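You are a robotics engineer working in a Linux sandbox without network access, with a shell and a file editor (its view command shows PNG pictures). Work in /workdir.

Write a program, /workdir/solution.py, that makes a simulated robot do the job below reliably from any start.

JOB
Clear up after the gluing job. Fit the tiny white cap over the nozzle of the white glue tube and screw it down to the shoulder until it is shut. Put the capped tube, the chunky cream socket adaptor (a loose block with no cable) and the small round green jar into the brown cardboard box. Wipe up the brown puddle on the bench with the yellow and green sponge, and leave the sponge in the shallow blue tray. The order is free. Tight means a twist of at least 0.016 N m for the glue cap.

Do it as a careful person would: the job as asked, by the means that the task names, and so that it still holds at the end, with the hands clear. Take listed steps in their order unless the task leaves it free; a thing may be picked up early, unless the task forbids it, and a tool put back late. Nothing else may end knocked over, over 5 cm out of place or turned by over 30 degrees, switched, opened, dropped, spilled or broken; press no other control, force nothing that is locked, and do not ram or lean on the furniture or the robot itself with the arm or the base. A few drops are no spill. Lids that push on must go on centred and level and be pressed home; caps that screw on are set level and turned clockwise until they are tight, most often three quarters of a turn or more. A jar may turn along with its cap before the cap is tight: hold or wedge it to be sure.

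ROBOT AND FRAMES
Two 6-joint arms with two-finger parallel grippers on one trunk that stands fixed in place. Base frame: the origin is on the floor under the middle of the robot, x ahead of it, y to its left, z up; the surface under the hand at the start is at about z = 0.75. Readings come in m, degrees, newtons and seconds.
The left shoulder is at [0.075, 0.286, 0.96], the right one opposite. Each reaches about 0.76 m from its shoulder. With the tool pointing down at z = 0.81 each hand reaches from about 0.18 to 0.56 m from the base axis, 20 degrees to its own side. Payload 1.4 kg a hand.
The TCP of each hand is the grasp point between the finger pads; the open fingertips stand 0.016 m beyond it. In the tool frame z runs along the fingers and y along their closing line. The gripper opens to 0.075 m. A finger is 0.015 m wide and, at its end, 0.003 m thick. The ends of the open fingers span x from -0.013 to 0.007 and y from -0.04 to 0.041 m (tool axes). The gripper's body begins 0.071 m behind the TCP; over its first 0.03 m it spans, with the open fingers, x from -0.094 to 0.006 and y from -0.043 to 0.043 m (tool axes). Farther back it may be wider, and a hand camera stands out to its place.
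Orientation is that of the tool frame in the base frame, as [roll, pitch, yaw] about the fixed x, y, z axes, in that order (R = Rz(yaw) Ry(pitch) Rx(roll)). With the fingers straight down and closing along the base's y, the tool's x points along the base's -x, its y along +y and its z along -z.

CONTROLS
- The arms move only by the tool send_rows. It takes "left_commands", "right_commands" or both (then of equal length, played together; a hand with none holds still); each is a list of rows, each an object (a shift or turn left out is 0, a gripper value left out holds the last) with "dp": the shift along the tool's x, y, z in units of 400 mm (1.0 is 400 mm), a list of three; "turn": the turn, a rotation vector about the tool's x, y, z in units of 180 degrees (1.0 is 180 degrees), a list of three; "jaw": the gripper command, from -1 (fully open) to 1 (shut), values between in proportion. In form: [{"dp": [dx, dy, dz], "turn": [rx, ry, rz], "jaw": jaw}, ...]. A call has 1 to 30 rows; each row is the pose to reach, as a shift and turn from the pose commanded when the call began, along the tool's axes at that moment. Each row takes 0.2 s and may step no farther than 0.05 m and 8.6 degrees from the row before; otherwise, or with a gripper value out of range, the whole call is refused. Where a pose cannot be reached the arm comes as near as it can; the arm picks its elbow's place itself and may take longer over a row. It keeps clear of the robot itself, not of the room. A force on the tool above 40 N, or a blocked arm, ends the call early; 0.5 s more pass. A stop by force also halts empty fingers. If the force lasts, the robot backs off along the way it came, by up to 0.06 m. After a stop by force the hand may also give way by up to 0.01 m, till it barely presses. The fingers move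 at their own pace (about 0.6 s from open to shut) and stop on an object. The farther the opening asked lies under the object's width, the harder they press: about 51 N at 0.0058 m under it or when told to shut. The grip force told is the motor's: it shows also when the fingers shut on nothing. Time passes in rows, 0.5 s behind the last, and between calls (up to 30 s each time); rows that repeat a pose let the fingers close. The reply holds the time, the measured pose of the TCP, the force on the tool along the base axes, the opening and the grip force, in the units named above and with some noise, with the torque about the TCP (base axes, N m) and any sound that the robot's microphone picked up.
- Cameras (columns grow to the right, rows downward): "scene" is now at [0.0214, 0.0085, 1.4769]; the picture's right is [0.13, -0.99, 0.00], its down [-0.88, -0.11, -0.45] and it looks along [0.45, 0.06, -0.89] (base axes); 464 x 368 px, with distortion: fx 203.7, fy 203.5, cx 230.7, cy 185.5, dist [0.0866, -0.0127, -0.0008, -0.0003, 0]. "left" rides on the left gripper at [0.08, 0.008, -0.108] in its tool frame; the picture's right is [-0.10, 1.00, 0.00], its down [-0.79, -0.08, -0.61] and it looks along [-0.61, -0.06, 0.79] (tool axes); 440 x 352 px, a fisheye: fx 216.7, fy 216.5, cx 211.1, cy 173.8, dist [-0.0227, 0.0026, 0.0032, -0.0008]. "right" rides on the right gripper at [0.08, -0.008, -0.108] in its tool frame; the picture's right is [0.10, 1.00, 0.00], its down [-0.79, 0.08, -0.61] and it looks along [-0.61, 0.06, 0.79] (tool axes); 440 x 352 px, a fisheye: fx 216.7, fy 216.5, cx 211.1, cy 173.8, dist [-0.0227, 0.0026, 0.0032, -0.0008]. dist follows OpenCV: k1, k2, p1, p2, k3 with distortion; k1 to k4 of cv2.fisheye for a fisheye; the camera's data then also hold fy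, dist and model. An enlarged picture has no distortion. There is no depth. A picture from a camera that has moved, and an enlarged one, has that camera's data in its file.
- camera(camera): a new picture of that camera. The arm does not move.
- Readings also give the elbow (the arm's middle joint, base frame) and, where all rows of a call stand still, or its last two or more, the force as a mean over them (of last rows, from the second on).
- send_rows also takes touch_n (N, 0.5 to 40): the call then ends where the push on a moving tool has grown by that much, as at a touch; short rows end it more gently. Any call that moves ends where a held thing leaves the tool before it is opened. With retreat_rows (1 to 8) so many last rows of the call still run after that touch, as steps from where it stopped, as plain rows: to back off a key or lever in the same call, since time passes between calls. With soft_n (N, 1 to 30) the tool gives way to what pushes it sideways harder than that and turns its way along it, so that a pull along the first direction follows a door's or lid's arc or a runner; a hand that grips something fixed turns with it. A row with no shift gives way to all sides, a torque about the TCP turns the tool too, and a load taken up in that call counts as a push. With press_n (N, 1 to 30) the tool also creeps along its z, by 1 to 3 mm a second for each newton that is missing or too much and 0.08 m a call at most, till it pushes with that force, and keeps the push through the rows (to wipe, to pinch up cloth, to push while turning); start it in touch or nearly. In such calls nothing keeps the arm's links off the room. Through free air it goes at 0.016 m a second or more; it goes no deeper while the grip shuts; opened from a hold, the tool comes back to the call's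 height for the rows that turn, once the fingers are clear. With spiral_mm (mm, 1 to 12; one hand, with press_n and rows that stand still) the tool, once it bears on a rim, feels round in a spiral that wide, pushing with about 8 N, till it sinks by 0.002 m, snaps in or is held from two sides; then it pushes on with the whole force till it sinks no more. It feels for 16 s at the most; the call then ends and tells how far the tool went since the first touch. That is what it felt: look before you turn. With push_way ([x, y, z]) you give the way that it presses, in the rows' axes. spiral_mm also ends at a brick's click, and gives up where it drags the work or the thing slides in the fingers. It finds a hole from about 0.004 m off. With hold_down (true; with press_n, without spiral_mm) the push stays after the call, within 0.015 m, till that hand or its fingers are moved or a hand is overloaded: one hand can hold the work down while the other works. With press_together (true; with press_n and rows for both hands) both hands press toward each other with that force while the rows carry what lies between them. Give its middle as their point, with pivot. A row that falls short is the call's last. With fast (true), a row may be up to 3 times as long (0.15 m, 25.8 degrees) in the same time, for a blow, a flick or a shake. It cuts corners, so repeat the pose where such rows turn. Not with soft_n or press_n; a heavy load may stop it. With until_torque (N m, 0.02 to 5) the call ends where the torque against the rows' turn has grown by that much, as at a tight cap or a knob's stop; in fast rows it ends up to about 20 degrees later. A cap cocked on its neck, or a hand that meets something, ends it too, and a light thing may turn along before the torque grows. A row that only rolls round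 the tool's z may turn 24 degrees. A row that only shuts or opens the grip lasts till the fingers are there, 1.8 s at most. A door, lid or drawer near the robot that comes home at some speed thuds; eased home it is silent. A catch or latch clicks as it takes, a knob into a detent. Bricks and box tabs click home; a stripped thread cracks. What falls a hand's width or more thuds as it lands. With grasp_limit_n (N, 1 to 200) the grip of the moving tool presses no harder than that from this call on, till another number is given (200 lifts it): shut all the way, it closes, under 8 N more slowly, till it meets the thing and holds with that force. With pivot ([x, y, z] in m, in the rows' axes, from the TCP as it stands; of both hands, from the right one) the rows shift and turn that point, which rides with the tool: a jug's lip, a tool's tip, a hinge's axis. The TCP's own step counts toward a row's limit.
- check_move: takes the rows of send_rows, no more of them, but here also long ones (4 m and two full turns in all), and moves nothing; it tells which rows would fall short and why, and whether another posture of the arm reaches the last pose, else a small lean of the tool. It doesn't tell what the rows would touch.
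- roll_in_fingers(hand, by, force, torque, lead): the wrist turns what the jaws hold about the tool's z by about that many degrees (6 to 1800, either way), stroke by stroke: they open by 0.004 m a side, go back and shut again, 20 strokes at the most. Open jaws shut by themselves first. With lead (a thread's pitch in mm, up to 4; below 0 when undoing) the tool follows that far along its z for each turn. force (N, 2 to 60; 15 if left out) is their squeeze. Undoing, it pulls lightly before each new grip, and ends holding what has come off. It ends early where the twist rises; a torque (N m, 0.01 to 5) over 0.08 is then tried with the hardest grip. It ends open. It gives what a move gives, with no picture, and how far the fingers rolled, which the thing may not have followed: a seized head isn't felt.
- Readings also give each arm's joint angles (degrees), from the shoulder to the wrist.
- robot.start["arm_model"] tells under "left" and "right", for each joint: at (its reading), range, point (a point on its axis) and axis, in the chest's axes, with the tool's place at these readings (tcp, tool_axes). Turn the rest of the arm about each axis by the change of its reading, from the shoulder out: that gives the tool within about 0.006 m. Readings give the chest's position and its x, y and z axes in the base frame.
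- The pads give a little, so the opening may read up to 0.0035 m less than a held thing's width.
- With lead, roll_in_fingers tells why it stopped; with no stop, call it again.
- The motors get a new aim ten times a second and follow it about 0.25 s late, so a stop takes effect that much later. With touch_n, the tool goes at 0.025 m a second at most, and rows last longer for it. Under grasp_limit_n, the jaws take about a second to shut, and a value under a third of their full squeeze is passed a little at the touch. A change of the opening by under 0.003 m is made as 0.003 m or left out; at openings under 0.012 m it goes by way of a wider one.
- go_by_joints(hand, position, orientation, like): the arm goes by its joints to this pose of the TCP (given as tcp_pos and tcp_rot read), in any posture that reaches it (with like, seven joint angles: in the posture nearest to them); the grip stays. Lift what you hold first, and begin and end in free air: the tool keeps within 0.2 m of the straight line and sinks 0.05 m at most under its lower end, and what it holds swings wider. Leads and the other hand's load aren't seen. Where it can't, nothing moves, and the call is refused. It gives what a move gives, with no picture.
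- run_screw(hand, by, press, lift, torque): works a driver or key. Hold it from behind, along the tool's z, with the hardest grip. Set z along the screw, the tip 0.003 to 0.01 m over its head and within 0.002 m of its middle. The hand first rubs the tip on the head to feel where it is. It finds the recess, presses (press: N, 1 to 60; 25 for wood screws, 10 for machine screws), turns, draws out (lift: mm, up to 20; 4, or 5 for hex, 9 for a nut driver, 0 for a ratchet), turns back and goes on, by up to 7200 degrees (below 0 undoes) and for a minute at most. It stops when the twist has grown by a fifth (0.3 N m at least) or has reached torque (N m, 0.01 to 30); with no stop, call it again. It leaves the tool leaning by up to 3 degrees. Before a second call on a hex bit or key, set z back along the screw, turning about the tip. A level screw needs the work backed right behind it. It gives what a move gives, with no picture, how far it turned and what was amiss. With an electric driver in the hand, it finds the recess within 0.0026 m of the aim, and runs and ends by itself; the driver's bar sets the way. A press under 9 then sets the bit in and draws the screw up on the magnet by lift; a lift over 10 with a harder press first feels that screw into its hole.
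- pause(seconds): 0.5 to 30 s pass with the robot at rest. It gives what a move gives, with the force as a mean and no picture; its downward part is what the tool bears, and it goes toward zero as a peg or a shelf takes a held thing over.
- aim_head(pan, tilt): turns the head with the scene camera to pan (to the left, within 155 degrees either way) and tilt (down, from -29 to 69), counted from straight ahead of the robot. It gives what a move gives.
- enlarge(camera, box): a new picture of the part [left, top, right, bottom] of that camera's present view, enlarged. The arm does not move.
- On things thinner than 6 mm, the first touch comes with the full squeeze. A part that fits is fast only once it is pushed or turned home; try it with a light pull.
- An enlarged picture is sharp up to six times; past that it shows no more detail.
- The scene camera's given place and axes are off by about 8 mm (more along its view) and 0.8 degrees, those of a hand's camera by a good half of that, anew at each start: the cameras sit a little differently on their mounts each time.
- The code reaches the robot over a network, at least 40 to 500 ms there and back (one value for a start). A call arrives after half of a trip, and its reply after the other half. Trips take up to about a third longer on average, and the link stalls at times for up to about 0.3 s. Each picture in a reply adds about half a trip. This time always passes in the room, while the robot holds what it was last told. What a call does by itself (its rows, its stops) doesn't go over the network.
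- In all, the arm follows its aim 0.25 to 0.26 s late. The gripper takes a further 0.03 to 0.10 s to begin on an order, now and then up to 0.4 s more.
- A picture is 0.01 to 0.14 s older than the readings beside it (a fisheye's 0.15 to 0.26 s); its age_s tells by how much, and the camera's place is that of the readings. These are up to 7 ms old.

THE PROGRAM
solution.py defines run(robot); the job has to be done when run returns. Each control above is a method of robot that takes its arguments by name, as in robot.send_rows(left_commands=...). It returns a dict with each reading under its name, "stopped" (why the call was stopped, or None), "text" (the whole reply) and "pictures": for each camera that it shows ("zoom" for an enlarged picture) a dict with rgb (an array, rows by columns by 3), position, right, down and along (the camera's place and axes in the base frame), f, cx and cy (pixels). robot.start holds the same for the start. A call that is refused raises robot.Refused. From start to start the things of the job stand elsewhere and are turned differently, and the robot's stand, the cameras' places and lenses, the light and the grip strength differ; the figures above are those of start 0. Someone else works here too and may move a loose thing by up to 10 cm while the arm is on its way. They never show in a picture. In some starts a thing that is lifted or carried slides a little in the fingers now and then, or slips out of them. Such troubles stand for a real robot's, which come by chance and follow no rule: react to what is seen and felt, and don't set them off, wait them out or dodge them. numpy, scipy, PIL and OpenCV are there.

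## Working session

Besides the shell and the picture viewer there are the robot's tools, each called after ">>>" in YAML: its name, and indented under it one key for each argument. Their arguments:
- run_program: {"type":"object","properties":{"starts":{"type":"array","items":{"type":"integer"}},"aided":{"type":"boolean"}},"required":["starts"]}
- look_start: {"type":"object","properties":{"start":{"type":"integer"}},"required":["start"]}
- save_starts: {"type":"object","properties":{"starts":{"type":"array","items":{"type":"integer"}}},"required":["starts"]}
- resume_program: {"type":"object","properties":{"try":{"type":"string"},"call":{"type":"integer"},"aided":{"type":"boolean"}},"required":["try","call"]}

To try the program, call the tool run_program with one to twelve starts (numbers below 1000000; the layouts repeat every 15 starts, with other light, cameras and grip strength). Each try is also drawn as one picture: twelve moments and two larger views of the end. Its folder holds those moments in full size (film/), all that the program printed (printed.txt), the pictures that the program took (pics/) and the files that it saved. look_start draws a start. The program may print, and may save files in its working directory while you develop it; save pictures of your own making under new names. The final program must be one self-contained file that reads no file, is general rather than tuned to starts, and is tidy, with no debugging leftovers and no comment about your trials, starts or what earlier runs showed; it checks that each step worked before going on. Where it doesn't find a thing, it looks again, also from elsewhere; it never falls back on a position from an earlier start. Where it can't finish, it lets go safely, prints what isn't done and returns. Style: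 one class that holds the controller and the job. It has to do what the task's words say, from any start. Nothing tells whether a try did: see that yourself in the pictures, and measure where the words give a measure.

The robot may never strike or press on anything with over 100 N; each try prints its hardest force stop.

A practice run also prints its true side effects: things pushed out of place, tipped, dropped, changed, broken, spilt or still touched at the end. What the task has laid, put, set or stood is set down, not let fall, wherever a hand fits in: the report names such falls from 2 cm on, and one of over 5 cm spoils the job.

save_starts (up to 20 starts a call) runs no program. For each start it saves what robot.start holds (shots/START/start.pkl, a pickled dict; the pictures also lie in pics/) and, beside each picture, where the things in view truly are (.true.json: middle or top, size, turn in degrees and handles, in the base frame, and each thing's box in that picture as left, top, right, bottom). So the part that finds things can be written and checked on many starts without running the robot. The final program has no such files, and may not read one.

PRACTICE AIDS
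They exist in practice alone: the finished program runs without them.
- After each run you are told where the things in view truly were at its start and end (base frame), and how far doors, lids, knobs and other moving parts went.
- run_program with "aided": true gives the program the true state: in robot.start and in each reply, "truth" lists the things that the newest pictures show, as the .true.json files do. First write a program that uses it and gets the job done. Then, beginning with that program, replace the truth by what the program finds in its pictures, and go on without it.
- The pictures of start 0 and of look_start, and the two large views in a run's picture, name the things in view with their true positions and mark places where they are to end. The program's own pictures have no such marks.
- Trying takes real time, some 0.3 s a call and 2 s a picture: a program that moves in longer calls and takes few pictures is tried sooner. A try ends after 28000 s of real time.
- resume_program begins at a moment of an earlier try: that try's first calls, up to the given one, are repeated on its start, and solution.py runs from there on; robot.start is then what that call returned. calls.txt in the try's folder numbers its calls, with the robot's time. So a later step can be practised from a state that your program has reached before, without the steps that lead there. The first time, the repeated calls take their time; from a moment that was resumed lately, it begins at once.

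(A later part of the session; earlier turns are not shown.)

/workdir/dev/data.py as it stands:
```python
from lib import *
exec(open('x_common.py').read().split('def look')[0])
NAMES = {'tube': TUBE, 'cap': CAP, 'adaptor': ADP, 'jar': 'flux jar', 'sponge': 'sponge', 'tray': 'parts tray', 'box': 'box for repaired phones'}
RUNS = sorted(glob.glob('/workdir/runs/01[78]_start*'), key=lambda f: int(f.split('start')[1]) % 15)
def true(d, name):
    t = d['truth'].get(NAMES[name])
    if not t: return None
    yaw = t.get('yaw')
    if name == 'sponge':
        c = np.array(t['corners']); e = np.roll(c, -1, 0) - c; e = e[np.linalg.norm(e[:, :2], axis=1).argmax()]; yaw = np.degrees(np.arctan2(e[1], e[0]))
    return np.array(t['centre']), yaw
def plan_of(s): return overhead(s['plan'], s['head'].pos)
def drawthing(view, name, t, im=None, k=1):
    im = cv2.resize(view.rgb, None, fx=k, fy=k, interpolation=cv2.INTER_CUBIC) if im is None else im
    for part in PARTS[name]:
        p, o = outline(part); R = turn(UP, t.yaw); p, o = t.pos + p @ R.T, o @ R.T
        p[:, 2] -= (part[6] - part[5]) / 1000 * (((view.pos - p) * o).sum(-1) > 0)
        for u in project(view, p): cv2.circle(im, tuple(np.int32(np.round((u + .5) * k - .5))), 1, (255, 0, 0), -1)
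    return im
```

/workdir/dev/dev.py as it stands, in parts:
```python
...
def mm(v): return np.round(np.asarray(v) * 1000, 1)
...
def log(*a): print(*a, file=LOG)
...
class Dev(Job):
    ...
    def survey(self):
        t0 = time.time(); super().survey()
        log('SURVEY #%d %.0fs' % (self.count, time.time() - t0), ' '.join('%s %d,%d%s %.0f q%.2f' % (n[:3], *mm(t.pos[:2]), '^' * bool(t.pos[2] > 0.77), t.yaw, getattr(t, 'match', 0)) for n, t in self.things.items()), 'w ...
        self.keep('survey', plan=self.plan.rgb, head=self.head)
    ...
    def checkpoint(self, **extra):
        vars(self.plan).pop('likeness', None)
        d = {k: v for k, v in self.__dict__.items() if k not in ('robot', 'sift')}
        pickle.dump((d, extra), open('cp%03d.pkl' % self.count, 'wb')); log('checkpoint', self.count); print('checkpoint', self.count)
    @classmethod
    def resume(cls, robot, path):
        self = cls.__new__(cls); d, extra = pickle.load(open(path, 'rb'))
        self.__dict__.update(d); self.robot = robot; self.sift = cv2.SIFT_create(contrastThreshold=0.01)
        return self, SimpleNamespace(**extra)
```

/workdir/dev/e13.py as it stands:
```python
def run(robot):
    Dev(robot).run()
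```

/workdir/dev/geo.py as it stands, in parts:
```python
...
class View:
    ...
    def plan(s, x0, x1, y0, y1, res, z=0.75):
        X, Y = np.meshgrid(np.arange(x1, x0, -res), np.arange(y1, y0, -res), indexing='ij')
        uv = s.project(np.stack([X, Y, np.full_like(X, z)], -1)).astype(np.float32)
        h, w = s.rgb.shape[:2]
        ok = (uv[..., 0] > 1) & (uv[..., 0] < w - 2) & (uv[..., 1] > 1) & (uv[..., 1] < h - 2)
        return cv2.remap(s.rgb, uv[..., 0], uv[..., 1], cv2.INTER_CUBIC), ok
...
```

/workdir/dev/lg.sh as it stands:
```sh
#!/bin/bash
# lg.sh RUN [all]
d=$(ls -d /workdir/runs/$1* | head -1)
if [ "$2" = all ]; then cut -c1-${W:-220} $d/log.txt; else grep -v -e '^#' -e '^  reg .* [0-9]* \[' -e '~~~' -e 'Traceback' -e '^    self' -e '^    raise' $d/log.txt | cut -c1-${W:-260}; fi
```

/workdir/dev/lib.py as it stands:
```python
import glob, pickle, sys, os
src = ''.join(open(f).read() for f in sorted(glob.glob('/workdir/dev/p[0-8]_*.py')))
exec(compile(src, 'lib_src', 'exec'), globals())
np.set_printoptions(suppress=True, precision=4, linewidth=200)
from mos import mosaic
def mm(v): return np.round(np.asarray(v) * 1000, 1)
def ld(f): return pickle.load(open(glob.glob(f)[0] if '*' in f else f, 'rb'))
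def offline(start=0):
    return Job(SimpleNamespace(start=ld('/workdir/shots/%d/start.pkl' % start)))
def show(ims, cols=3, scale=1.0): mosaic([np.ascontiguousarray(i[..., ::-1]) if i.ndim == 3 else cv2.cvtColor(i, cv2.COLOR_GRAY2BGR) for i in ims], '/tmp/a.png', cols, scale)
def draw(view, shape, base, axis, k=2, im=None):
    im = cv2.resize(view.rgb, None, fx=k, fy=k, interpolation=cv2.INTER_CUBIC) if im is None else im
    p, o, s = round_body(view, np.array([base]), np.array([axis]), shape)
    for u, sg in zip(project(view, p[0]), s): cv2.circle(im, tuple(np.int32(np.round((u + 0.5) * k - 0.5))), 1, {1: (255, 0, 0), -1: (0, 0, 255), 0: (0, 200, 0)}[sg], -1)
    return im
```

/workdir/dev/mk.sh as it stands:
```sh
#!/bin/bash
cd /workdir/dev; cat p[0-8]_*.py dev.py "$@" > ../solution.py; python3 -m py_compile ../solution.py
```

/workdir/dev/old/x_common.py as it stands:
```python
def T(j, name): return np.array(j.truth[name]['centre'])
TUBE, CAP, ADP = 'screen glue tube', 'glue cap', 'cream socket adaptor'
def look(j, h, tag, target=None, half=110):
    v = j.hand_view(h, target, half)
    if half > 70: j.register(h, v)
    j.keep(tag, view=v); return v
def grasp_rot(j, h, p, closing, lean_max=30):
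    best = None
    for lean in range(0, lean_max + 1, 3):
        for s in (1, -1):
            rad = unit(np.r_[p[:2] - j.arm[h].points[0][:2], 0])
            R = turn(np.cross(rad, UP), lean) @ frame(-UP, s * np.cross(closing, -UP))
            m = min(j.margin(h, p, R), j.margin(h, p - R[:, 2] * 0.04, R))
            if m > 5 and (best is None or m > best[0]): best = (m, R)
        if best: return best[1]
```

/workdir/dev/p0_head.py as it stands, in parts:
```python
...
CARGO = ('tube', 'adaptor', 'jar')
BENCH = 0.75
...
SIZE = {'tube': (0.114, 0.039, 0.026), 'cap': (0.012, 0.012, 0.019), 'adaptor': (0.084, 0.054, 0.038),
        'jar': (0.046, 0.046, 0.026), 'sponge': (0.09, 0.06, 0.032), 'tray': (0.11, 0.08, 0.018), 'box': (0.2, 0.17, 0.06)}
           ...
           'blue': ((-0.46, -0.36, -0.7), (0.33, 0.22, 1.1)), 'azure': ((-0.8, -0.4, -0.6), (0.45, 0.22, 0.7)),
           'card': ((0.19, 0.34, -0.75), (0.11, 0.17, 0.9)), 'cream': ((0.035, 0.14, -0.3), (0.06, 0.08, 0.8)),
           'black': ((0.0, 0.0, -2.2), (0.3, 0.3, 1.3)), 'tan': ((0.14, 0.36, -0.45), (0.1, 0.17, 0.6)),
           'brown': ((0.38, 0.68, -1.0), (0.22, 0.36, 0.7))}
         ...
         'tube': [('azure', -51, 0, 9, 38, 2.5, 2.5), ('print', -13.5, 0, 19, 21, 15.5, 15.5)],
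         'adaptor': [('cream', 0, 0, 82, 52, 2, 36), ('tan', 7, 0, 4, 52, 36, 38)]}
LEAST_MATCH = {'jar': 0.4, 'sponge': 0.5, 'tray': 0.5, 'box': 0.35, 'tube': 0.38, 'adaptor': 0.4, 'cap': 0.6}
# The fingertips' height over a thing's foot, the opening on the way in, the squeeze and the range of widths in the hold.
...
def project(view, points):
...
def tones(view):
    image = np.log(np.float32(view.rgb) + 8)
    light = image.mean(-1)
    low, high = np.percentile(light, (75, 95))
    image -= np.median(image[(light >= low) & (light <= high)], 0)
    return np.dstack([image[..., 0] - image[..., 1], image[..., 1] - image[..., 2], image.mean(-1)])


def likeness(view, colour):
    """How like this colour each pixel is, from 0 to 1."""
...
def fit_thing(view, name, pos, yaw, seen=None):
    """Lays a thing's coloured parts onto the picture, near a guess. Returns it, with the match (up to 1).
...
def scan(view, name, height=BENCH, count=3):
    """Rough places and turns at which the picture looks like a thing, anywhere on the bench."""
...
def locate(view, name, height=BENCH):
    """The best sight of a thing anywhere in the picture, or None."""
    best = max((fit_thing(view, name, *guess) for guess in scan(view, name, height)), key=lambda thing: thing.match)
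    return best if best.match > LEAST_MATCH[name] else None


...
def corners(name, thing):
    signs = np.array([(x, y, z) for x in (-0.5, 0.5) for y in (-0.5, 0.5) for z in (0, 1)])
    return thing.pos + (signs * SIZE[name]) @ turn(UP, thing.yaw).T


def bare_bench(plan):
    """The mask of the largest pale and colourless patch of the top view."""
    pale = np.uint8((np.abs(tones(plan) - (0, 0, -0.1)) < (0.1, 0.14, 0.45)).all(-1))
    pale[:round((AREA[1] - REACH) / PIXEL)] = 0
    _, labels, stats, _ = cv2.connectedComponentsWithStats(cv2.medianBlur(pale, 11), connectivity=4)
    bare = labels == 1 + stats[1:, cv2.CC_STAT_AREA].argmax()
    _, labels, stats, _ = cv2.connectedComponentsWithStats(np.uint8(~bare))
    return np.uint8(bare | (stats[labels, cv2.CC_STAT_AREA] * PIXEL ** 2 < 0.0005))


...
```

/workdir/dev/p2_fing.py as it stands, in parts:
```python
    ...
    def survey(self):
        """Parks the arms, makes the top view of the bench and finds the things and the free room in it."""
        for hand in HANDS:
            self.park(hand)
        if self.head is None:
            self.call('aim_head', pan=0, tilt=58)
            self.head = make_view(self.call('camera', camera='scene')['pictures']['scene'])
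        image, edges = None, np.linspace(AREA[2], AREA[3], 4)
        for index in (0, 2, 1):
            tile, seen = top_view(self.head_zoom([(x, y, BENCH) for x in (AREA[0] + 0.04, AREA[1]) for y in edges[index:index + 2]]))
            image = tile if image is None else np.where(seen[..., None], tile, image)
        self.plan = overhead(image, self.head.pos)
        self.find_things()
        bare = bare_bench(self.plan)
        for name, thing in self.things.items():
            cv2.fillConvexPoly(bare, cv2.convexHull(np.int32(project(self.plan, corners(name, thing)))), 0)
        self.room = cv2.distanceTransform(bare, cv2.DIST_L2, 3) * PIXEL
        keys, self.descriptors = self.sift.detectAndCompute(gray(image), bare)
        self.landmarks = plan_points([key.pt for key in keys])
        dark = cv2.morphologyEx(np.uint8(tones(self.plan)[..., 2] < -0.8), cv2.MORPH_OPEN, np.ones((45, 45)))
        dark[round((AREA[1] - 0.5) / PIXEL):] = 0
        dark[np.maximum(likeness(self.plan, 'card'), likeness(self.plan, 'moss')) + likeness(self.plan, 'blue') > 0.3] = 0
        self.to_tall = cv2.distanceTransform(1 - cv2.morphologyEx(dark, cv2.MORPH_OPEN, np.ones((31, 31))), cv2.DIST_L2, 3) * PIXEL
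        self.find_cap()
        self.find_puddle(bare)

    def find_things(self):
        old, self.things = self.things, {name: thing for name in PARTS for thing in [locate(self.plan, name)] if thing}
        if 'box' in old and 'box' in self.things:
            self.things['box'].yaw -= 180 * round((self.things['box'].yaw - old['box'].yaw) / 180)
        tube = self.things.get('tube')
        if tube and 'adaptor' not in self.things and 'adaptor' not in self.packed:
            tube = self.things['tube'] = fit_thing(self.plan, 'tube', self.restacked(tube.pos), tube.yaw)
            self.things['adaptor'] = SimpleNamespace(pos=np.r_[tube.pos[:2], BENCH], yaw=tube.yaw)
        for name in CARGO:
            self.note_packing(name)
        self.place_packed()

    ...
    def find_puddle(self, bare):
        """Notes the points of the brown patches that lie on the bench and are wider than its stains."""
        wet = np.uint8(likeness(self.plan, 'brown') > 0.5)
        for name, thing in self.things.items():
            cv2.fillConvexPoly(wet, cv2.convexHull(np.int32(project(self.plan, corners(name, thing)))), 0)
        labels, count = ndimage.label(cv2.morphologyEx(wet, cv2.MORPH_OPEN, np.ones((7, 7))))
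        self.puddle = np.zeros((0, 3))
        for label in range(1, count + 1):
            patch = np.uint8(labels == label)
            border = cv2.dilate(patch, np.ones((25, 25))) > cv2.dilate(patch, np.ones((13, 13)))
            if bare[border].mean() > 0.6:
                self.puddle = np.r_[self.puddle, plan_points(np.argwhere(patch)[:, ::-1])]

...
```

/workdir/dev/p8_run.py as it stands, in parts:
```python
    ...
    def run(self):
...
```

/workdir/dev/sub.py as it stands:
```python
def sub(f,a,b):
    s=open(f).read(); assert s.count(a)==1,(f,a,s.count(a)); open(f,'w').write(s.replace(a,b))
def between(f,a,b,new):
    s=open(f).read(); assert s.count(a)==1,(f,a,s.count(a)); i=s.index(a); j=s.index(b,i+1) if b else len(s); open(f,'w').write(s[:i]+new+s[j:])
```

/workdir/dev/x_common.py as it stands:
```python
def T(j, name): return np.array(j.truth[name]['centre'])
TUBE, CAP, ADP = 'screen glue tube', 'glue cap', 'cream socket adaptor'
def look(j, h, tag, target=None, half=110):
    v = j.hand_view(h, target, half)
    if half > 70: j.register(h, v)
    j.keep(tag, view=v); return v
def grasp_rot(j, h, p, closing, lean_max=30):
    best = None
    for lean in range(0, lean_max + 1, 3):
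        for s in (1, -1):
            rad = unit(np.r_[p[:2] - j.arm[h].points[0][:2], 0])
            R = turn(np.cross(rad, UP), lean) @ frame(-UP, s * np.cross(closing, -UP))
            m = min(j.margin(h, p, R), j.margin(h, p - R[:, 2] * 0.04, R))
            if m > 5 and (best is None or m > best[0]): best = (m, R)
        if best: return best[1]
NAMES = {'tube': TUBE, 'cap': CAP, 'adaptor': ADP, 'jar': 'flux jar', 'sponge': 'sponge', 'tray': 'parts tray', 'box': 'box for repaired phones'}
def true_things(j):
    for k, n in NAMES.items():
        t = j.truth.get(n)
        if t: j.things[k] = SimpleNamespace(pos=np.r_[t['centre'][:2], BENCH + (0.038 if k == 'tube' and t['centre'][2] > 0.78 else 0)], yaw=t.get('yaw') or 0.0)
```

```bash
/workdir/dev/lg.sh 023 | head -170
```

```text
SURVEY #9 9s jar 517,64 54 q0.89 spo 398,-341 44 q0.94 tra 516,-294 90 q0.82 box 429,371 37 q0.75 tub 496,-68^ 270 q0.86 ada 496,-68 270 q0.00 cap 496,-174 0 q0.88 wet 6553 packed []
PICK right sponge cost 0.0 z [ 0.  0. -1.] x [-1.  0.  0.]
  fingers right [-1.8  3.   2.9] 0.9
  sight sponge [-0.1 -0.7  0. ] -0.3 q0.95
  sight sponge [ 0.  -0.2  0. ] -0.1 q0.90
  truth sponge [0.403, -0.338, 0.789] yaw None tilt None None
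  reg right False [ 1.  -1.3 -0.3] change [0. 0. 0.] [0. 0. 0.]
  sight tray [ 3.1 -0.6  0. ] 0.1 q0.88
PUT right sponge [ 519.8 -295.4  752. ] 90 cost 0.0
SURVEY #45 8s jar 517,64 66 q0.89 spo 517,-292 91 q0.91 box 429,371 37 q0.75 tub 496,-69^ 270 q0.86 ada 496,-69 270 q0.00 cap 496,-174 0 q0.88 wet 0 packed []
  File "solution.py", line 1244, in run
RuntimeError: the tray is not found

SURVEY #50 6s jar 517,64 -4 q0.89 spo 517,-292 91 q0.90 box 429,371 37 q0.75 tub 496,-69^ 270 q0.86 ada 496,-69 270 q0.00 cap 496,-174 0 q0.89 wet 0 packed []
  File "solution.py", line 1244, in run
RuntimeError: the tray is not found

SURVEY #55 6s jar 517,64 55 q0.89 spo 517,-292 91 q0.90 box 429,371 37 q0.74 tub 496,-69^ 270 q0.86 ada 496,-69 270 q0.00 cap 496,-174 0 q0.89 wet 0 packed []
  File "solution.py", line 1244, in run
RuntimeError: the tray is not found
```

```bash
cd /workdir/dev; cat > t4.py <<'E'
from data import *
d=ld('/workdir/runs/023_start0/k045_survey.pkl'); p=plan_of(d)
old=ld('/workdir/runs/023_start0/k009_survey.pkl')['things']['tray']
t=fit_thing(p,'tray',old.pos,old.yaw); print(t)
seen=np.ones(p.rgb.shape[:2],np.float32)
cv2.fillConvexPoly(seen, cv2.convexHull(np.int32(project(p, corners('sponge', d['things']['sponge'])))), 0)
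t=fit_thing(p,'tray',old.pos,old.yaw,seen); print(t)
u,v=np.int32(project(p,old.pos)); sl=np.s_[v-100:v+100,u-130:u+130]
show([drawthing(p,'tray',t)[sl], np.uint8(likeness(p,'blue')*255)[sl]],2,2)
E
python3 t4.py
```

```text
namespace(pos=array([ 0.5166, -0.2948,  0.75  ]), yaw=np.float64(89.95210684767962), match=0.5246158819658278)
namespace(pos=array([ 0.5154, -0.2927,  0.75  ]), yaw=np.float64(90.12051807284821), match=0.8263812044182528)
```

View /tmp/a.png

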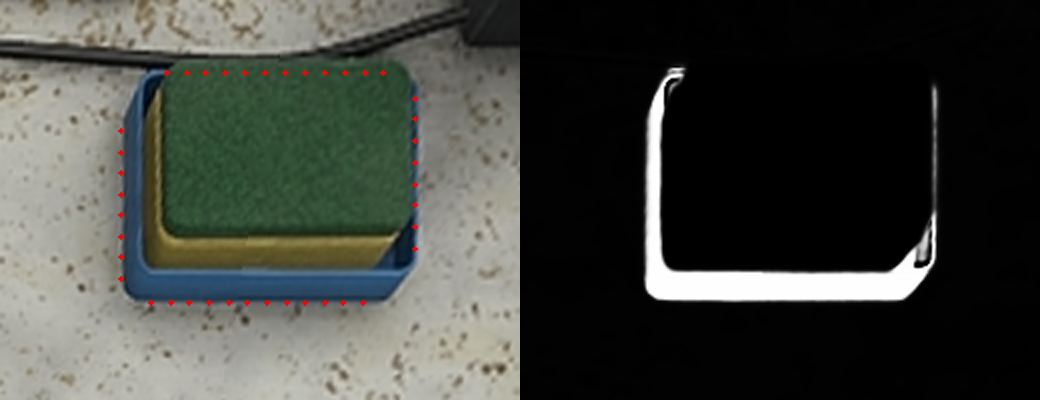

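```bash
cd /workdir/dev; python3 - <<'E'
from sub import *
sub('p2_fing.py',"""        tube = self.things.get('tube')
""","""        sponge, tube = self.things.get('sponge'), self.things.get('tube')
        if sponge:
            tray = fit_thing(self.plan, 'tray', sponge.pos, sponge.yaw, 1 - np.float32(covered(self.plan, {'sponge': sponge})))
            if tray.match > 0.6:
                self.things['tray'] = tray
""")
sub('p0_head.py',"def bare_bench(",'''def covered(plan, things):
    """The mask of the parts of the top view that these things hide."""
    mask = np.zeros(plan.rgb.shape[:2], np.uint8)
    for name, thing in things.items():
        cv2.fillConvexPoly(mask, cv2.convexHull(np.int32(project(plan, corners(name, thing)))), 1)
    return mask


def bare_bench(''')
sub('p2_fing.py',"""        bare = bare_bench(self.plan)
        for name, thing in self.things.items():
            cv2.fillConvexPoly(bare, cv2.convexHull(np.int32(project(self.plan, corners(name, thing)))), 0)
""","""        bare = bare_bench(self.plan) * (1 - covered(self.plan, self.things))
""")
sub('p2_fing.py',"""        wet = np.uint8(likeness(self.plan, 'brown') > 0.5)
        for name, thing in self.things.items():
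            cv2.fillConvexPoly(wet, cv2.convexHull(np.int32(project(self.plan, corners(name, thing)))), 0)
""","""        wet = (likeness(self.plan, 'brown') > 0.5) * (1 - covered(self.plan, self.things))
""")
E
./mk.sh e13.py
```

```text
(no output)
```

>>> resume_program:
  try: "runs/023_start0"
  call: 42
  aided: true

```text
start 0: the program crashed; ended at 76 s after 0 calls; force stops 0; side effects: none; picture: runs/024_start0/film.png
truly, at the start (base frame, m): screen glue tube middle [0.5, -0.058, 0.796], turned 89.0 degrees; box for repaired phones middle [0.429, 0.378, 0.78], turned 37.0 degrees; cream socket adaptor middle [0.5, -0.064, 0.769], turned 90.0 degrees; flux jar middle [0.52, 0.07, 0.762], turned 90.0 degrees; sponge middle [0.402, -0.338, 0.766]; parts tray top [0.52, -0.29, 0.751], turned 88.0 degrees; green flux lid middle [0.52, 0.07, 0.771], turned 90.0 degrees; parts tray middle [0.52, -0.29, 0.759], turned 90.0 degrees; yellow screwdriver middle [0.613, -0.178, 0.756], turned 87.0 degrees; hot air heat knob middle [0.569, -0.402, 0.808], turned to -0.0 degrees (shut -120.0, open 120.0); hot air station flex middle [0.613, -0.032, 0.757]; red screwdriver middle [0.636, -0.188, 0.756], turned 98.0 degrees; hot air station plug middle [0.61, 0.2, 0.783], turned 90.0 degrees; hot air switch middle [0.574, -0.445, 0.807], turned to 12.0 degrees (shut 12.0, open -12.0)
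truly, at the end (base frame, m): screen glue tube middle [0.5, -0.058, 0.796], turned 89.0 degrees; box for repaired phones middle [0.429, 0.378, 0.78], turned 37.0 degrees; cream socket adaptor middle [0.5, -0.064, 0.769], turned 90.0 degrees; flux jar middle [0.52, 0.07, 0.762], turned 90.0 degrees; sponge middle [0.52, -0.288, 0.768]; parts tray top [0.52, -0.29, 0.751], turned 88.0 degrees; hot air heat knob middle [0.569, -0.402, 0.808], turned to -0.0 degrees (shut -120.0, open 120.0); parts tray middle [0.52, -0.29, 0.759], turned 90.0 degrees; soldering station plug middle [0.61, 0.491, 0.783], turned 90.0 degrees; black phone charger middle [0.61, 0.394, 0.792], turned 90.0 degrees
truly, parts that move: hot air heat knob turns from -120 (shut) to 120 (open) degrees: -0 at the start, -0 to -0 on the way, -0 at the end; hot air switch turns from 12 (shut) to -12 (open) degrees: 12 at the start, 12 to 12 on the way, 12 at the end
Traceback (most recent call last):
  File "solution.py", line 1354, in run
    Dev(robot).run()
    ~~~^^^^^^^
  File "solution.py", line 1273, in __init__
    super().__init__(robot)
    ~~~~~~~~~~~~~~~~^^^^^^^
  File "solution.py", line 421, in __init__
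    self.eye = {hand: make_view(robot.start['pictures'][hand]) for hand in HANDS}
                                ~~~~~~~~~~~~~~~~~~~~~~~^^^^^^
KeyError: 'left'
```

```bash
/workdir/dev/lg.sh 024 | head -170
```

```text
(no output)
```

```bash
cd /workdir/dev; python3 - <<'E'
from sub import *
sub('dev.py',"t0 = time.time(); super().survey()","self.checkpoint(); t0 = time.time(); super().survey()")
sub('dev.py',"        vars(self.plan).pop('likeness', None)\n","        if self.head is None: return\n        vars(self.plan).pop('likeness', None)\n")
sub('dev.py',"; log('checkpoint', self.count); print('checkpoint', self.count)","; log('checkpoint', self.count)")
E
./mk.sh e13.py
```

```text
(no output)
```

>>> run_program:
  starts: [0]
  aided: true

```text
start 0: the program ran to its end; ended at 143 s after 76 calls; force stops 0; side effects: none; picture: runs/025_start0/film.png
truly, at the start (base frame, m): screen glue tube middle [0.5, -0.058, 0.796], turned 89.0 degrees; box for repaired phones middle [0.429, 0.378, 0.78], turned 37.0 degrees; cream socket adaptor middle [0.5, -0.064, 0.769], turned 90.0 degrees; flux jar middle [0.52, 0.07, 0.762], turned 90.0 degrees; sponge middle [0.402, -0.338, 0.766]; parts tray top [0.52, -0.29, 0.751], turned 88.0 degrees; green flux lid middle [0.52, 0.07, 0.771], turned 90.0 degrees; parts tray middle [0.52, -0.29, 0.759], turned 90.0 degrees; yellow screwdriver middle [0.613, -0.178, 0.756], turned 87.0 degrees; hot air heat knob middle [0.569, -0.402, 0.808], turned to -0.0 degrees (shut -120.0, open 120.0); hot air station flex middle [0.613, -0.032, 0.757]; red screwdriver middle [0.636, -0.188, 0.756], turned 98.0 degrees; hot air station plug middle [0.61, 0.2, 0.783], turned 90.0 degrees; hot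 air switch middle [0.574, -0.445, 0.807], turned to 12.0 degrees (shut 12.0, open -12.0)
truly, at the end (base frame, m): screen glue tube middle [0.5, -0.058, 0.796], turned 89.0 degrees; box for repaired phones middle [0.429, 0.378, 0.78], turned 37.0 degrees; cream socket adaptor middle [0.5, -0.064, 0.769], turned 90.0 degrees; flux jar middle [0.52, 0.07, 0.762], turned 90.0 degrees; sponge middle [0.518, -0.287, 0.768]; parts tray top [0.52, -0.29, 0.751], turned 88.0 degrees; glue cap middle [0.5, -0.17, 0.76], turned 90.0 degrees; hot air station flex middle [0.613, -0.032, 0.757]; green flux lid middle [0.52, 0.07, 0.771], turned 90.0 degrees; yellow screwdriver middle [0.613, -0.178, 0.756], turned 87.0 degrees; grey phone battery middle [0.645, 0.05, 0.753], turned 172.0 degrees; red screwdriver middle [0.636, -0.188, 0.756], turned 98.0 degrees; parts tray middle [0.52, -0.29, 0.759], turned 90.0 degrees; blue phone battery middle [0.705, 0.025, 0.753], turned -160.0 degrees; board brush middle [0.725, -0.17, 0.758], turned 94.0 degrees; hot air station plug middle [0.61, 0.2, 0.783], turned 90.0 degrees
truly, parts that move: hot air heat knob turns from -120 (shut) to 120 (open) degrees: -0 at the start, -0 to -0 on the way, -0 at the end; hot air switch turns from 12 (shut) to -12 (open) degrees: 12 at the start, 12 to 12 on the way, 12 at the end
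Setback: the tube is not where it was
Setback: the tube is not where it was
Setback: the tube is not where it was
```

```bash
/workdir/dev/lg.sh 025 | sed -n '10,170p'
```

```text
checkpoint 39
SURVEY #45 8s jar 517,64 56 q0.89 spo 514,-291 90 q0.90 box 429,371 37 q0.75 tub 496,-69^ 270 q0.86 tra 516,-294 90 q0.77 ada 496,-69 270 q0.00 cap 496,-174 0 q0.88 wet 0 packed []
PICK right tube cost 0.7 z [-0.28  0.   -0.96] x [ 0.96 -0.   -0.28]
  sight tube [0.4 0.6 0. ] -0.5 q0.41
SETBACK  'x', hold.rot[:, 0].round(2)); super().pick(hand, hold); self.tr(hold.name)
  File "solution.py", line 931, in pick
    thing = self.sight(hand, name)
  File "solution.py", line 1301, in sight
    old = self.things[name]; t = super().sight(hand, name)
  File "solution.py", line 914, in sight
RuntimeError: the tube is not where it was

checkpoint 55
SURVEY #58 6s jar 517,64 55 q0.89 spo 514,-291 90 q0.90 box 429,371 37 q0.75 tub 496,-69^ 270 q0.86 tra 516,-294 90 q0.78 ada 496,-69 270 q0.00 cap 496,-174 0 q0.88 wet 0 packed []
PICK right tube cost 0.7 z [-0.28  0.   -0.96] x [ 0.96 -0.   -0.28]
  sight tube [-0.   0.6  0. ] -0.9 q0.42
SETBACK  'x', hold.rot[:, 0].round(2)); super().pick(hand, hold); self.tr(hold.name)
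  File "solution.py", line 931, in pick
    thing = self.sight(hand, name)
  File "solution.py", line 1301, in sight
    old = self.things[name]; t = super().sight(hand, name)
  File "solution.py", line 914, in sight
RuntimeError: the tube is not where it was

checkpoint 68
SURVEY #71 6s jar 517,64 74 q0.89 spo 514,-291 90 q0.90 box 429,371 37 q0.75 tub 496,-69^ 270 q0.86 tra 516,-294 90 q0.77 ada 496,-69 270 q0.00 cap 496,-174 0 q0.89 wet 0 packed []
PICK right tube cost 0.7 z [-0.28  0.   -0.96] x [ 0.96 -0.   -0.28]
  sight tube [0.1 0.6 0. ] -0.7 q0.43
SETBACK  'x', hold.rot[:, 0].round(2)); super().pick(hand, hold); self.tr(hold.name)
  File "solution.py", line 931, in pick
    thing = self.sight(hand, name)
  File "solution.py", line 1301, in sight
    old = self.things[name]; t = super().sight(hand, name)
  File "solution.py", line 914, in sight
RuntimeError: the tube is not where it was
```

```bash
cd /workdir/dev; ls ../runs/025_start0/k*; cat > t4.py <<'E'
from data import *
ims=[]
for f in sorted(glob.glob('/workdir/runs/025_start0/k0[45]*_r.pkl'))[:2]:
    d=ld(f); v=d['view']; old=d['things']['tube']
    t=fit_thing(v,'tube',old.pos,old.yaw); print(f,mm(t.pos-old.pos),t.match)
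    ims+= [drawthing(v,'tube',t), np.uint8(255*np.maximum(likeness(v,'print'),likeness(v,'azure')))]
show(ims,2,0.9)
E
python3 t4.py
```

```text
../runs/025_start0/k009_survey.pkl
../runs/025_start0/k014_r.pkl
../runs/025_start0/k017_r.pkl
../runs/025_start0/k019_r.pkl
../runs/025_start0/k026_r.pkl
../runs/025_start0/k033_r.pkl
../runs/025_start0/k045_survey.pkl
../runs/025_start0/k048_r.pkl
../runs/025_start0/k050_r.pkl
../runs/025_start0/k058_survey.pkl
../runs/025_start0/k061_r.pkl
../runs/025_start0/k063_r.pkl
../runs/025_start0/k071_survey.pkl
../runs/025_start0/k074_r.pkl
../runs/025_start0/k076_r.pkl
/workdir/runs/025_start0/k048_r.pkl [0.4 0.6 0. ] 0.41217134030721936
/workdir/runs/025_start0/k050_r.pkl [-0.2 -0.2  0. ] 0.2575209810639448
```

View /tmp/a.png

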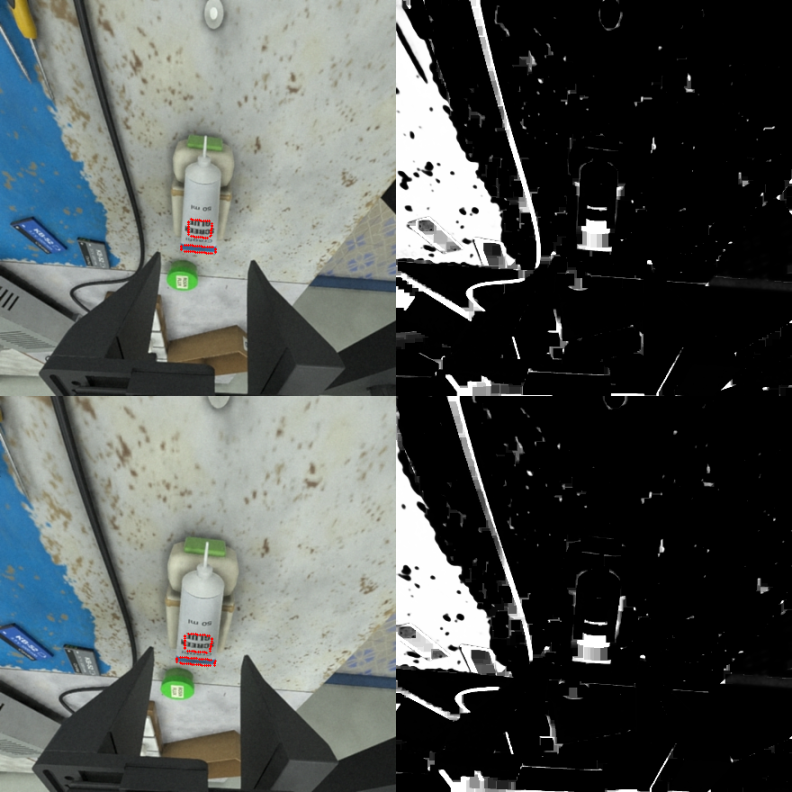

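```bash
cd /workdir/dev; python3 - <<'E'
from sub import *
between('p5_hand.py',"            guesses = [old.pos","        self.things[name] = new","""            new = fit_thing(view, name, old.pos, old.yaw)
            new.yaw = old.yaw if name == 'jar' else new.yaw
        moved = np.linalg.norm(new.pos - old.pos)
        if new.match < LEAST_MATCH[name] * (0.5 if moved < 0.003 and name != 'cap' else 1) or moved > 0.012:
            raise RuntimeError('the %s is not where it was' % name)
""")
between('p2_fing.py',"        if tube and 'adaptor' not in","        for name in CARGO","""        adaptor = self.things.get('adaptor')
        if tube and 'adaptor' not in self.packed:
            raised = self.head.pos + (tube.pos - self.head.pos) * (1 - SIZE['adaptor'][2] / (self.head.pos[2] - BENCH))
            if not adaptor or np.linalg.norm((raised - adaptor.pos)[:2]) < 0.025:
                tube = self.things['tube'] = fit_thing(self.plan, 'tube', raised, tube.yaw)
                self.things['adaptor'] = SimpleNamespace(pos=np.r_[tube.pos[:2], BENCH], yaw=tube.yaw)
""")
between('p2_fing.py',"    def restacked","    def place_packed","")
E
cat > rs.sh <<'E'
#!/bin/bash
# rs.sh RUN CALL : build a solution that resumes at that checkpoint
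d=$(ls -d /workdir/runs/$1* | head -1)
printf "def run(robot):\n    job = Dev.resume(robot, '%s/cp%03d.pkl')[0]\n    ${3:-pass}\n    job.run()\n" $d $2 > /workdir/dev/e_rs.py
/workdir/dev/mk.sh e_rs.py
E
chmod +x rs.sh; ./rs.sh 025 39; sed -n 37,43p ../runs/025_start0/calls.txt | cut -c1-150
```

```text
37 65.3 s send_rows
38 66.8 s send_rows
39 68.5 s send_rows
40 73.0 s send_rows
41 74.0 s send_rows
42 74.9 s go_by_joints
43 75.0 s enlarge
```

>>> resume_program:
  try: "runs/025_start0"
  call: 39
  aided: true

```text
start 0: the program ran to its end; ended at 192 s after 61 calls; force stops 0; side effects: none; picture: runs/026_start0/film.png
truly, at the start (base frame, m): screen glue tube middle [0.5, -0.058, 0.796], turned 89.0 degrees; box for repaired phones middle [0.429, 0.378, 0.78], turned 37.0 degrees; cream socket adaptor middle [0.5, -0.064, 0.769], turned 90.0 degrees; flux jar middle [0.52, 0.07, 0.762], turned 90.0 degrees; sponge middle [0.402, -0.338, 0.766]; parts tray top [0.52, -0.29, 0.751], turned 88.0 degrees; green flux lid middle [0.52, 0.07, 0.771], turned 90.0 degrees; parts tray middle [0.52, -0.29, 0.759], turned 90.0 degrees; yellow screwdriver middle [0.613, -0.178, 0.756], turned 87.0 degrees; hot air heat knob middle [0.569, -0.402, 0.808], turned to -0.0 degrees (shut -120.0, open 120.0); hot air station flex middle [0.613, -0.032, 0.757]; red screwdriver middle [0.636, -0.188, 0.756], turned 98.0 degrees; hot air station plug middle [0.61, 0.2, 0.783], turned 90.0 degrees; hot air switch middle [0.574, -0.445, 0.807], turned to 12.0 degrees (shut 12.0, open -12.0)
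truly, at the end (base frame, m): screen glue tube middle [0.403, -0.013, 0.758], turned 62.0 degrees; box for repaired phones middle [0.429, 0.378, 0.78], turned 37.0 degrees; cream socket adaptor middle [0.5, -0.064, 0.769], turned 90.0 degrees; flux jar middle [0.52, 0.07, 0.762], turned 90.0 degrees; sponge middle [0.518, -0.287, 0.768]; parts tray top [0.52, -0.29, 0.751], turned 88.0 degrees; green flux lid middle [0.52, 0.07, 0.771], turned 90.0 degrees; glue cap middle [0.5, -0.17, 0.76], turned 90.0 degrees; hot air station flex middle [0.613, -0.032, 0.757]; grey phone battery middle [0.645, 0.05, 0.753], turned 172.0 degrees; yellow screwdriver middle [0.613, -0.178, 0.756], turned 87.0 degrees; hot air station plug middle [0.61, 0.2, 0.783], turned 90.0 degrees; parts tray middle [0.52, -0.29, 0.759], turned 90.0 degrees; blue phone battery middle [0.705, 0.025, 0.753], turned -160.0 degrees; board brush middle [0.725, -0.17, 0.758], turned 94.0 degrees; hot air heat knob middle [0.569, -0.402, 0.808], turned to -0.0 degrees (shut -120.0, open 120.0)
truly, parts that move: hot air heat knob turns from -120 (shut) to 120 (open) degrees: -0 at the start, -0 to -0 on the way, -0 at the end; hot air switch turns from 12 (shut) to -12 (open) degrees: 12 at the start, 12 to 12 on the way, 12 at the end
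Setback: the tube is not where it was
Setback: the tube is not where it was
Setback: the tube is not where it was
```

```bash
/workdir/dev/lg.sh 026 | sed -n '1,170p'
```

```text
checkpoint 39
SURVEY #45 8s jar 517,64 76 q0.89 spo 514,-291 90 q0.90 box 429,371 37 q0.75 tub 496,-69^ 270 q0.86 tra 516,-294 90 q0.77 ada 496,-69 270 q0.00 cap 496,-174 0 q0.89 wet 0 packed []
PICK right tube cost 0.7 z [-0.28  0.   -0.96] x [ 0.96 -0.   -0.28]
  sight tube [0.7 0.6 0. ] -0.2 q0.42
  sight tube [-0.7  0.1  0. ] -1.0 q0.27
  truth tube [0.496, -0.06, 0.817] yaw 84.0 tilt 82 [0.796, 0.837]
PUT right tube [400. -20. 750.] 240 cost 0.4
checkpoint 61
SURVEY #67 8s jar 517,64 56 q0.89 spo 514,-291 90 q0.90 box 429,371 37 q0.75 tub 378,-21^ 242 q0.78 tra 516,-294 90 q0.77 ada 378,-21 242 q0.00 cap 496,-174 0 q0.89 wet 0 packed []
PICK left tube cost 0.0 z [ 0.  0. -1.] x [-1.  0.  0.]
  fingers left [ 0.2 -3.  -2.4] 0.85
SETBACK  'x', hold.rot[:, 0].round(2)); super().pick(hand, hold); self.tr(hold.name)
  File "solution.py", line 924, in pick
    thing = self.sight(hand, name)
  File "solution.py", line 1297, in sight
    old = self.things[name]; t = super().sight(hand, name)
  File "solution.py", line 910, in sight
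RuntimeError: the tube is not where it was

checkpoint 81
SURVEY #84 6s jar 517,64 -15 q0.89 spo 514,-291 90 q0.90 box 429,371 37 q0.75 tub 378,-21^ 242 q0.78 tra 516,-294 90 q0.77 ada 378,-21 242 q0.00 cap 496,-174 0 q0.88 wet 0 packed []
PICK left tube cost 0.0 z [ 0.  0. -1.] x [-1.  0.  0.]
SETBACK  'x', hold.rot[:, 0].round(2)); super().pick(hand, hold); self.tr(hold.name)
  File "solution.py", line 924, in pick
    thing = self.sight(hand, name)
  File "solution.py", line 1297, in sight
    old = self.things[name]; t = super().sight(hand, name)
  File "solution.py", line 910, in sight
RuntimeError: the tube is not where it was

checkpoint 93
SURVEY #96 5s jar 517,64 -4 q0.89 spo 514,-291 90 q0.91 box 429,371 37 q0.76 tub 378,-21^ 242 q0.78 tra 516,-294 90 q0.77 ada 378,-21 242 q0.00 cap 496,-174 0 q0.88 wet 0 packed []
PICK left tube cost 0.0 z [ 0.  0. -1.] x [-1.  0.  0.]
SETBACK  'x', hold.rot[:, 0].round(2)); super().pick(hand, hold); self.tr(hold.name)
  File "solution.py", line 924, in pick
    thing = self.sight(hand, name)
  File "solution.py", line 1297, in sight
    old = self.things[name]; t = super().sight(hand, name)
  File "solution.py", line 910, in sight
RuntimeError: the tube is not where it was
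```

```bash
cd /workdir/dev; cat > t4.py <<'E'
from data import *
d=ld('/workdir/runs/026_start0/k067_survey.pkl'); p=plan_of(d)
pos=np.array([0.496,-0.069,0.75])
t=fit_thing(p,'adaptor',pos,270.); print(t); print([(mm(a),b) for a,b in scan(p,'adaptor')])
u,v=np.int32(project(p,pos)); sl=np.s_[v-90:v+70,u-90:u+90]
T=tones(p)
show([drawthing(p,'adaptor',t)[sl], np.uint8(likeness(p,'cream')*255)[sl], np.uint8(likeness(p,'tan')*255)[sl]]+[np.uint8(np.clip(128+T[...,k]*g,0,255))[sl] for k,g in ((0,800),(1,400),(2,120))],3,2)
E
python3 t4.py
```

```text
namespace(pos=array([ 0.4973, -0.0711,  0.75  ]), yaw=np.float64(269.7467406609434), match=0.3707716115187817)
[(array([495., -73., 750.]), 270.0), (array([ 567., -499.,  750.]), 320.0), (array([ 594., -523.,  750.]), 180.0)]
```

View /tmp/a.png

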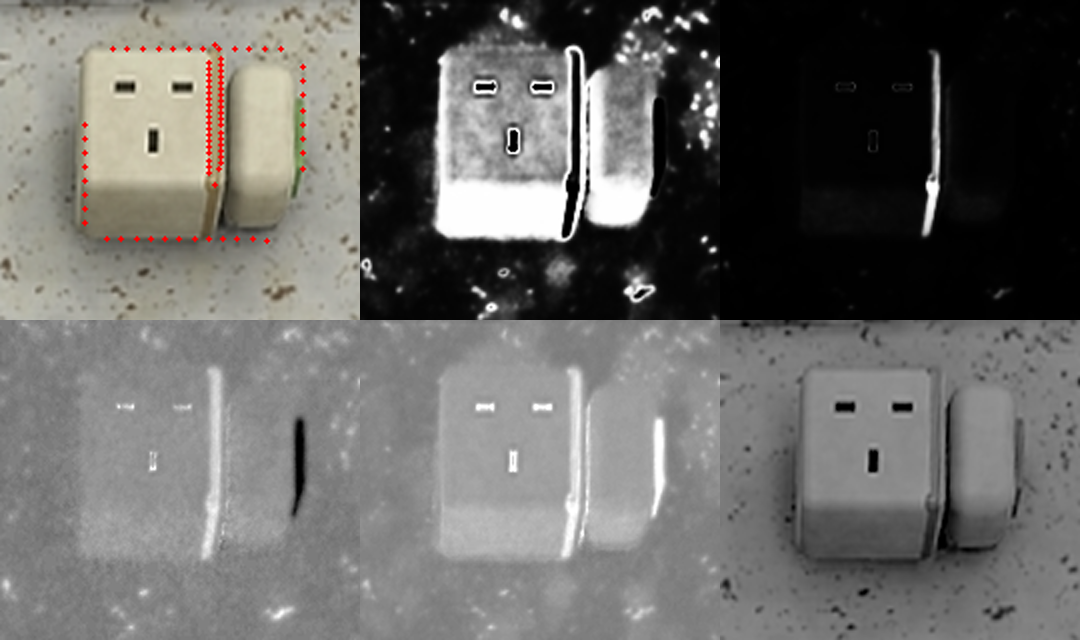

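```bash
cd /workdir/dev; python3 - <<'E'
from sub import *
sub('p0_head.py',"""[('cream', 0, 0, 82, 52, 2, 36), ('tan', 7, 0, 4, 52, 36, 38)]}""","""[('cream', -15, 0, 54, 52, 2, 36), ('tan', 7, 0, 4, 50, 37, 37), ('dark', -27.6, 10.6, 7.6, 3.6, 36, 36),
                     ('dark', -5.6, 10.6, 7.6, 3.6, 36, 36), ('dark', -16.6, -10, 4, 9, 36, 36)]}""")
sub('p0_head.py',"((0.035, 0.14, -0.3), (0.06, 0.08, 0.8))","((0.035, 0.16, -0.15), (0.08, 0.11, 1.0))")
sub('p0_head.py',"""'tan': (""","""'dark': ((0.05, 0.1, -1.8), (0.5, 0.6, 1.3)), 'tan': (""")
E
cat > t4.py <<'E'
from data import *
import time
d=ld('/workdir/runs/026_start0/k067_survey.pkl'); p=plan_of(d)
pos=np.array([0.496,-0.069,0.75])
t=fit_thing(p,'adaptor',pos,270.); print(t); t0=time.time(); print([(mm(a),b) for a,b in scan(p,'adaptor')], time.time()-t0)
print(locate(p,'adaptor'))
u,v=np.int32(project(p,pos)); sl=np.s_[v-90:v+70,u-90:u+90]; sl3=np.s_[3*v-270:3*v+210,3*u-270:3*u+270]
show([cv2.resize(drawthing(p,'adaptor',t,k=3)[sl3],(360,320))]+[cv2.resize(np.uint8(likeness(p,c)*255)[sl],(360,320)) for c in ('cream','dark')],3,1)
for r in RUNS:
    p=plan_of(ld(r+'/k*survey.pkl'))
    b=max((fit_thing(p,'adaptor',*g) for g in scan(p,'adaptor')),key=lambda t:t.match); print(r[-7:],mm(b.pos),round(b.match,2),end='; ')
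E
python3 t4.py
```

```text
namespace(pos=array([ 0.4978, -0.0715,  0.75  ]), yaw=np.float64(270.00068456485894), match=0.5708592938590696)
[(array([498., -73., 750.]), 270.0), (array([ 570., -187.,  750.]), 330.0), (array([489., -43., 750.]), 150.0)] 0.514350414276123
namespace(pos=array([ 0.4976, -0.0717,  0.75  ]), yaw=np.float64(269.8610446398392), match=0.5708810956970487)
start15 [ 563.2 -178.5  750. ] 0.14; _start1 [ 588.  -233.4  750. ] 0.15; start17 [485.8 -88.3 750. ] 0.14; start18 [ 573.8 -185.6  750. ] 0.16; start19 [ 499.7 -119.1  750. ] 0.14; start20 [ 578.9 -164.8  750. ] 0.17; start21 [ 569.6 -181.7  750. ] 0.16; start22 [ 564.3 -183.8  750. ] 0.13; start23 [ 561.8 -224.4  750. ] 0.15; _start9 [ 600.1 -183.4  750. ] 0.16; start25 [ 580.8 -178.9  750. ] 0.15; start26 [ 519.  -177.9  750. ] 0.17; start12 [ 518.5 -237.3  750. ] 0.14; start28 [ 503.3 -180.8  750. ] 0.18; start29 [ 573. -165.  750.] 0.15; 
```

View /tmp/a.png

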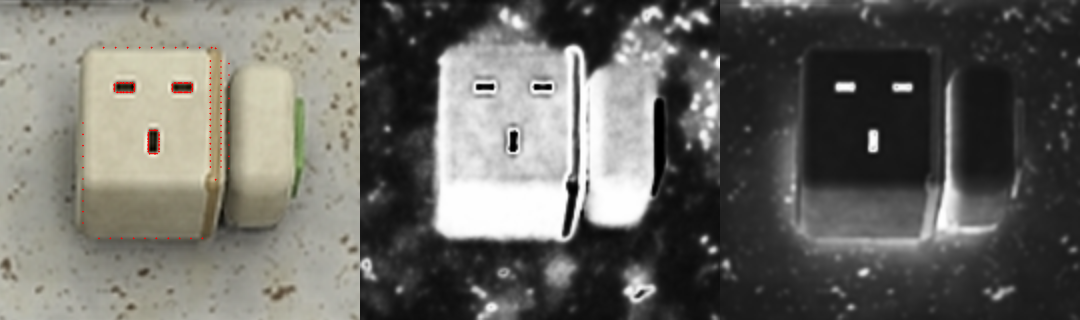

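```bash
cd /workdir/dev; sed -i "s/'adaptor': 0.4, 'cap'/'adaptor': 0.3, 'cap'/" p0_head.py; ./rs.sh 026 61; head -3 ../runs/026_start0/calls.txt; tail -2 ../runs/026_start0/calls.txt
```

```text
1 2.8 s send_rows
2 3.7 s go_by_joints
3 6.3 s send_rows
99 191.8 s send_rows
100 192.0 s enlarge
```

>>> resume_program:
  try: "runs/026_start0"
  call: 61
  aided: true

```text
start 0: the program ran to its end; ended at 451 s after 234 calls; force stops 0; side effects: none; picture: runs/027_start0/film.png
truly, at the start (base frame, m): screen glue tube middle [0.5, -0.058, 0.796], turned 89.0 degrees; box for repaired phones middle [0.429, 0.378, 0.78], turned 37.0 degrees; cream socket adaptor middle [0.5, -0.064, 0.769], turned 90.0 degrees; flux jar middle [0.52, 0.07, 0.762], turned 90.0 degrees; sponge middle [0.402, -0.338, 0.766]; parts tray top [0.52, -0.29, 0.751], turned 88.0 degrees; green flux lid middle [0.52, 0.07, 0.771], turned 90.0 degrees; parts tray middle [0.52, -0.29, 0.759], turned 90.0 degrees; yellow screwdriver middle [0.613, -0.178, 0.756], turned 87.0 degrees; hot air heat knob middle [0.569, -0.402, 0.808], turned to -0.0 degrees (shut -120.0, open 120.0); hot air station flex middle [0.613, -0.032, 0.757]; red screwdriver middle [0.636, -0.188, 0.756], turned 98.0 degrees; hot air station plug middle [0.61, 0.2, 0.783], turned 90.0 degrees; hot air switch middle [0.574, -0.445, 0.807], turned to 12.0 degrees (shut 12.0, open -12.0)
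truly, at the end (base frame, m): screen glue tube middle [0.365, 0.107, 0.758], turned 65.0 degrees; box for repaired phones middle [0.429, 0.378, 0.78], turned 37.0 degrees; cream socket adaptor middle [0.5, -0.064, 0.769], turned 90.0 degrees; flux jar middle [0.52, 0.07, 0.762], turned 90.0 degrees; sponge middle [0.518, -0.287, 0.768]; parts tray top [0.52, -0.29, 0.751], turned 88.0 degrees; hot air heat knob middle [0.569, -0.402, 0.808], turned to -0.0 degrees (shut -120.0, open 120.0); soldering station plug middle [0.61, 0.491, 0.783], turned 90.0 degrees; black phone charger middle [0.61, 0.394, 0.792], turned 90.0 degrees; parts tray middle [0.52, -0.29, 0.759], turned 90.0 degrees
truly, parts that move: hot air heat knob turns from -120 (shut) to 120 (open) degrees: -0 at the start, -0 to -0 on the way, -0 at the end; hot air switch turns from 12 (shut) to -12 (open) degrees: 12 at the start, 12 to 12 on the way, 12 at the end
Setback: the cap does not get tight
Setback: the cap is not found
Setback: the cap is not found
```

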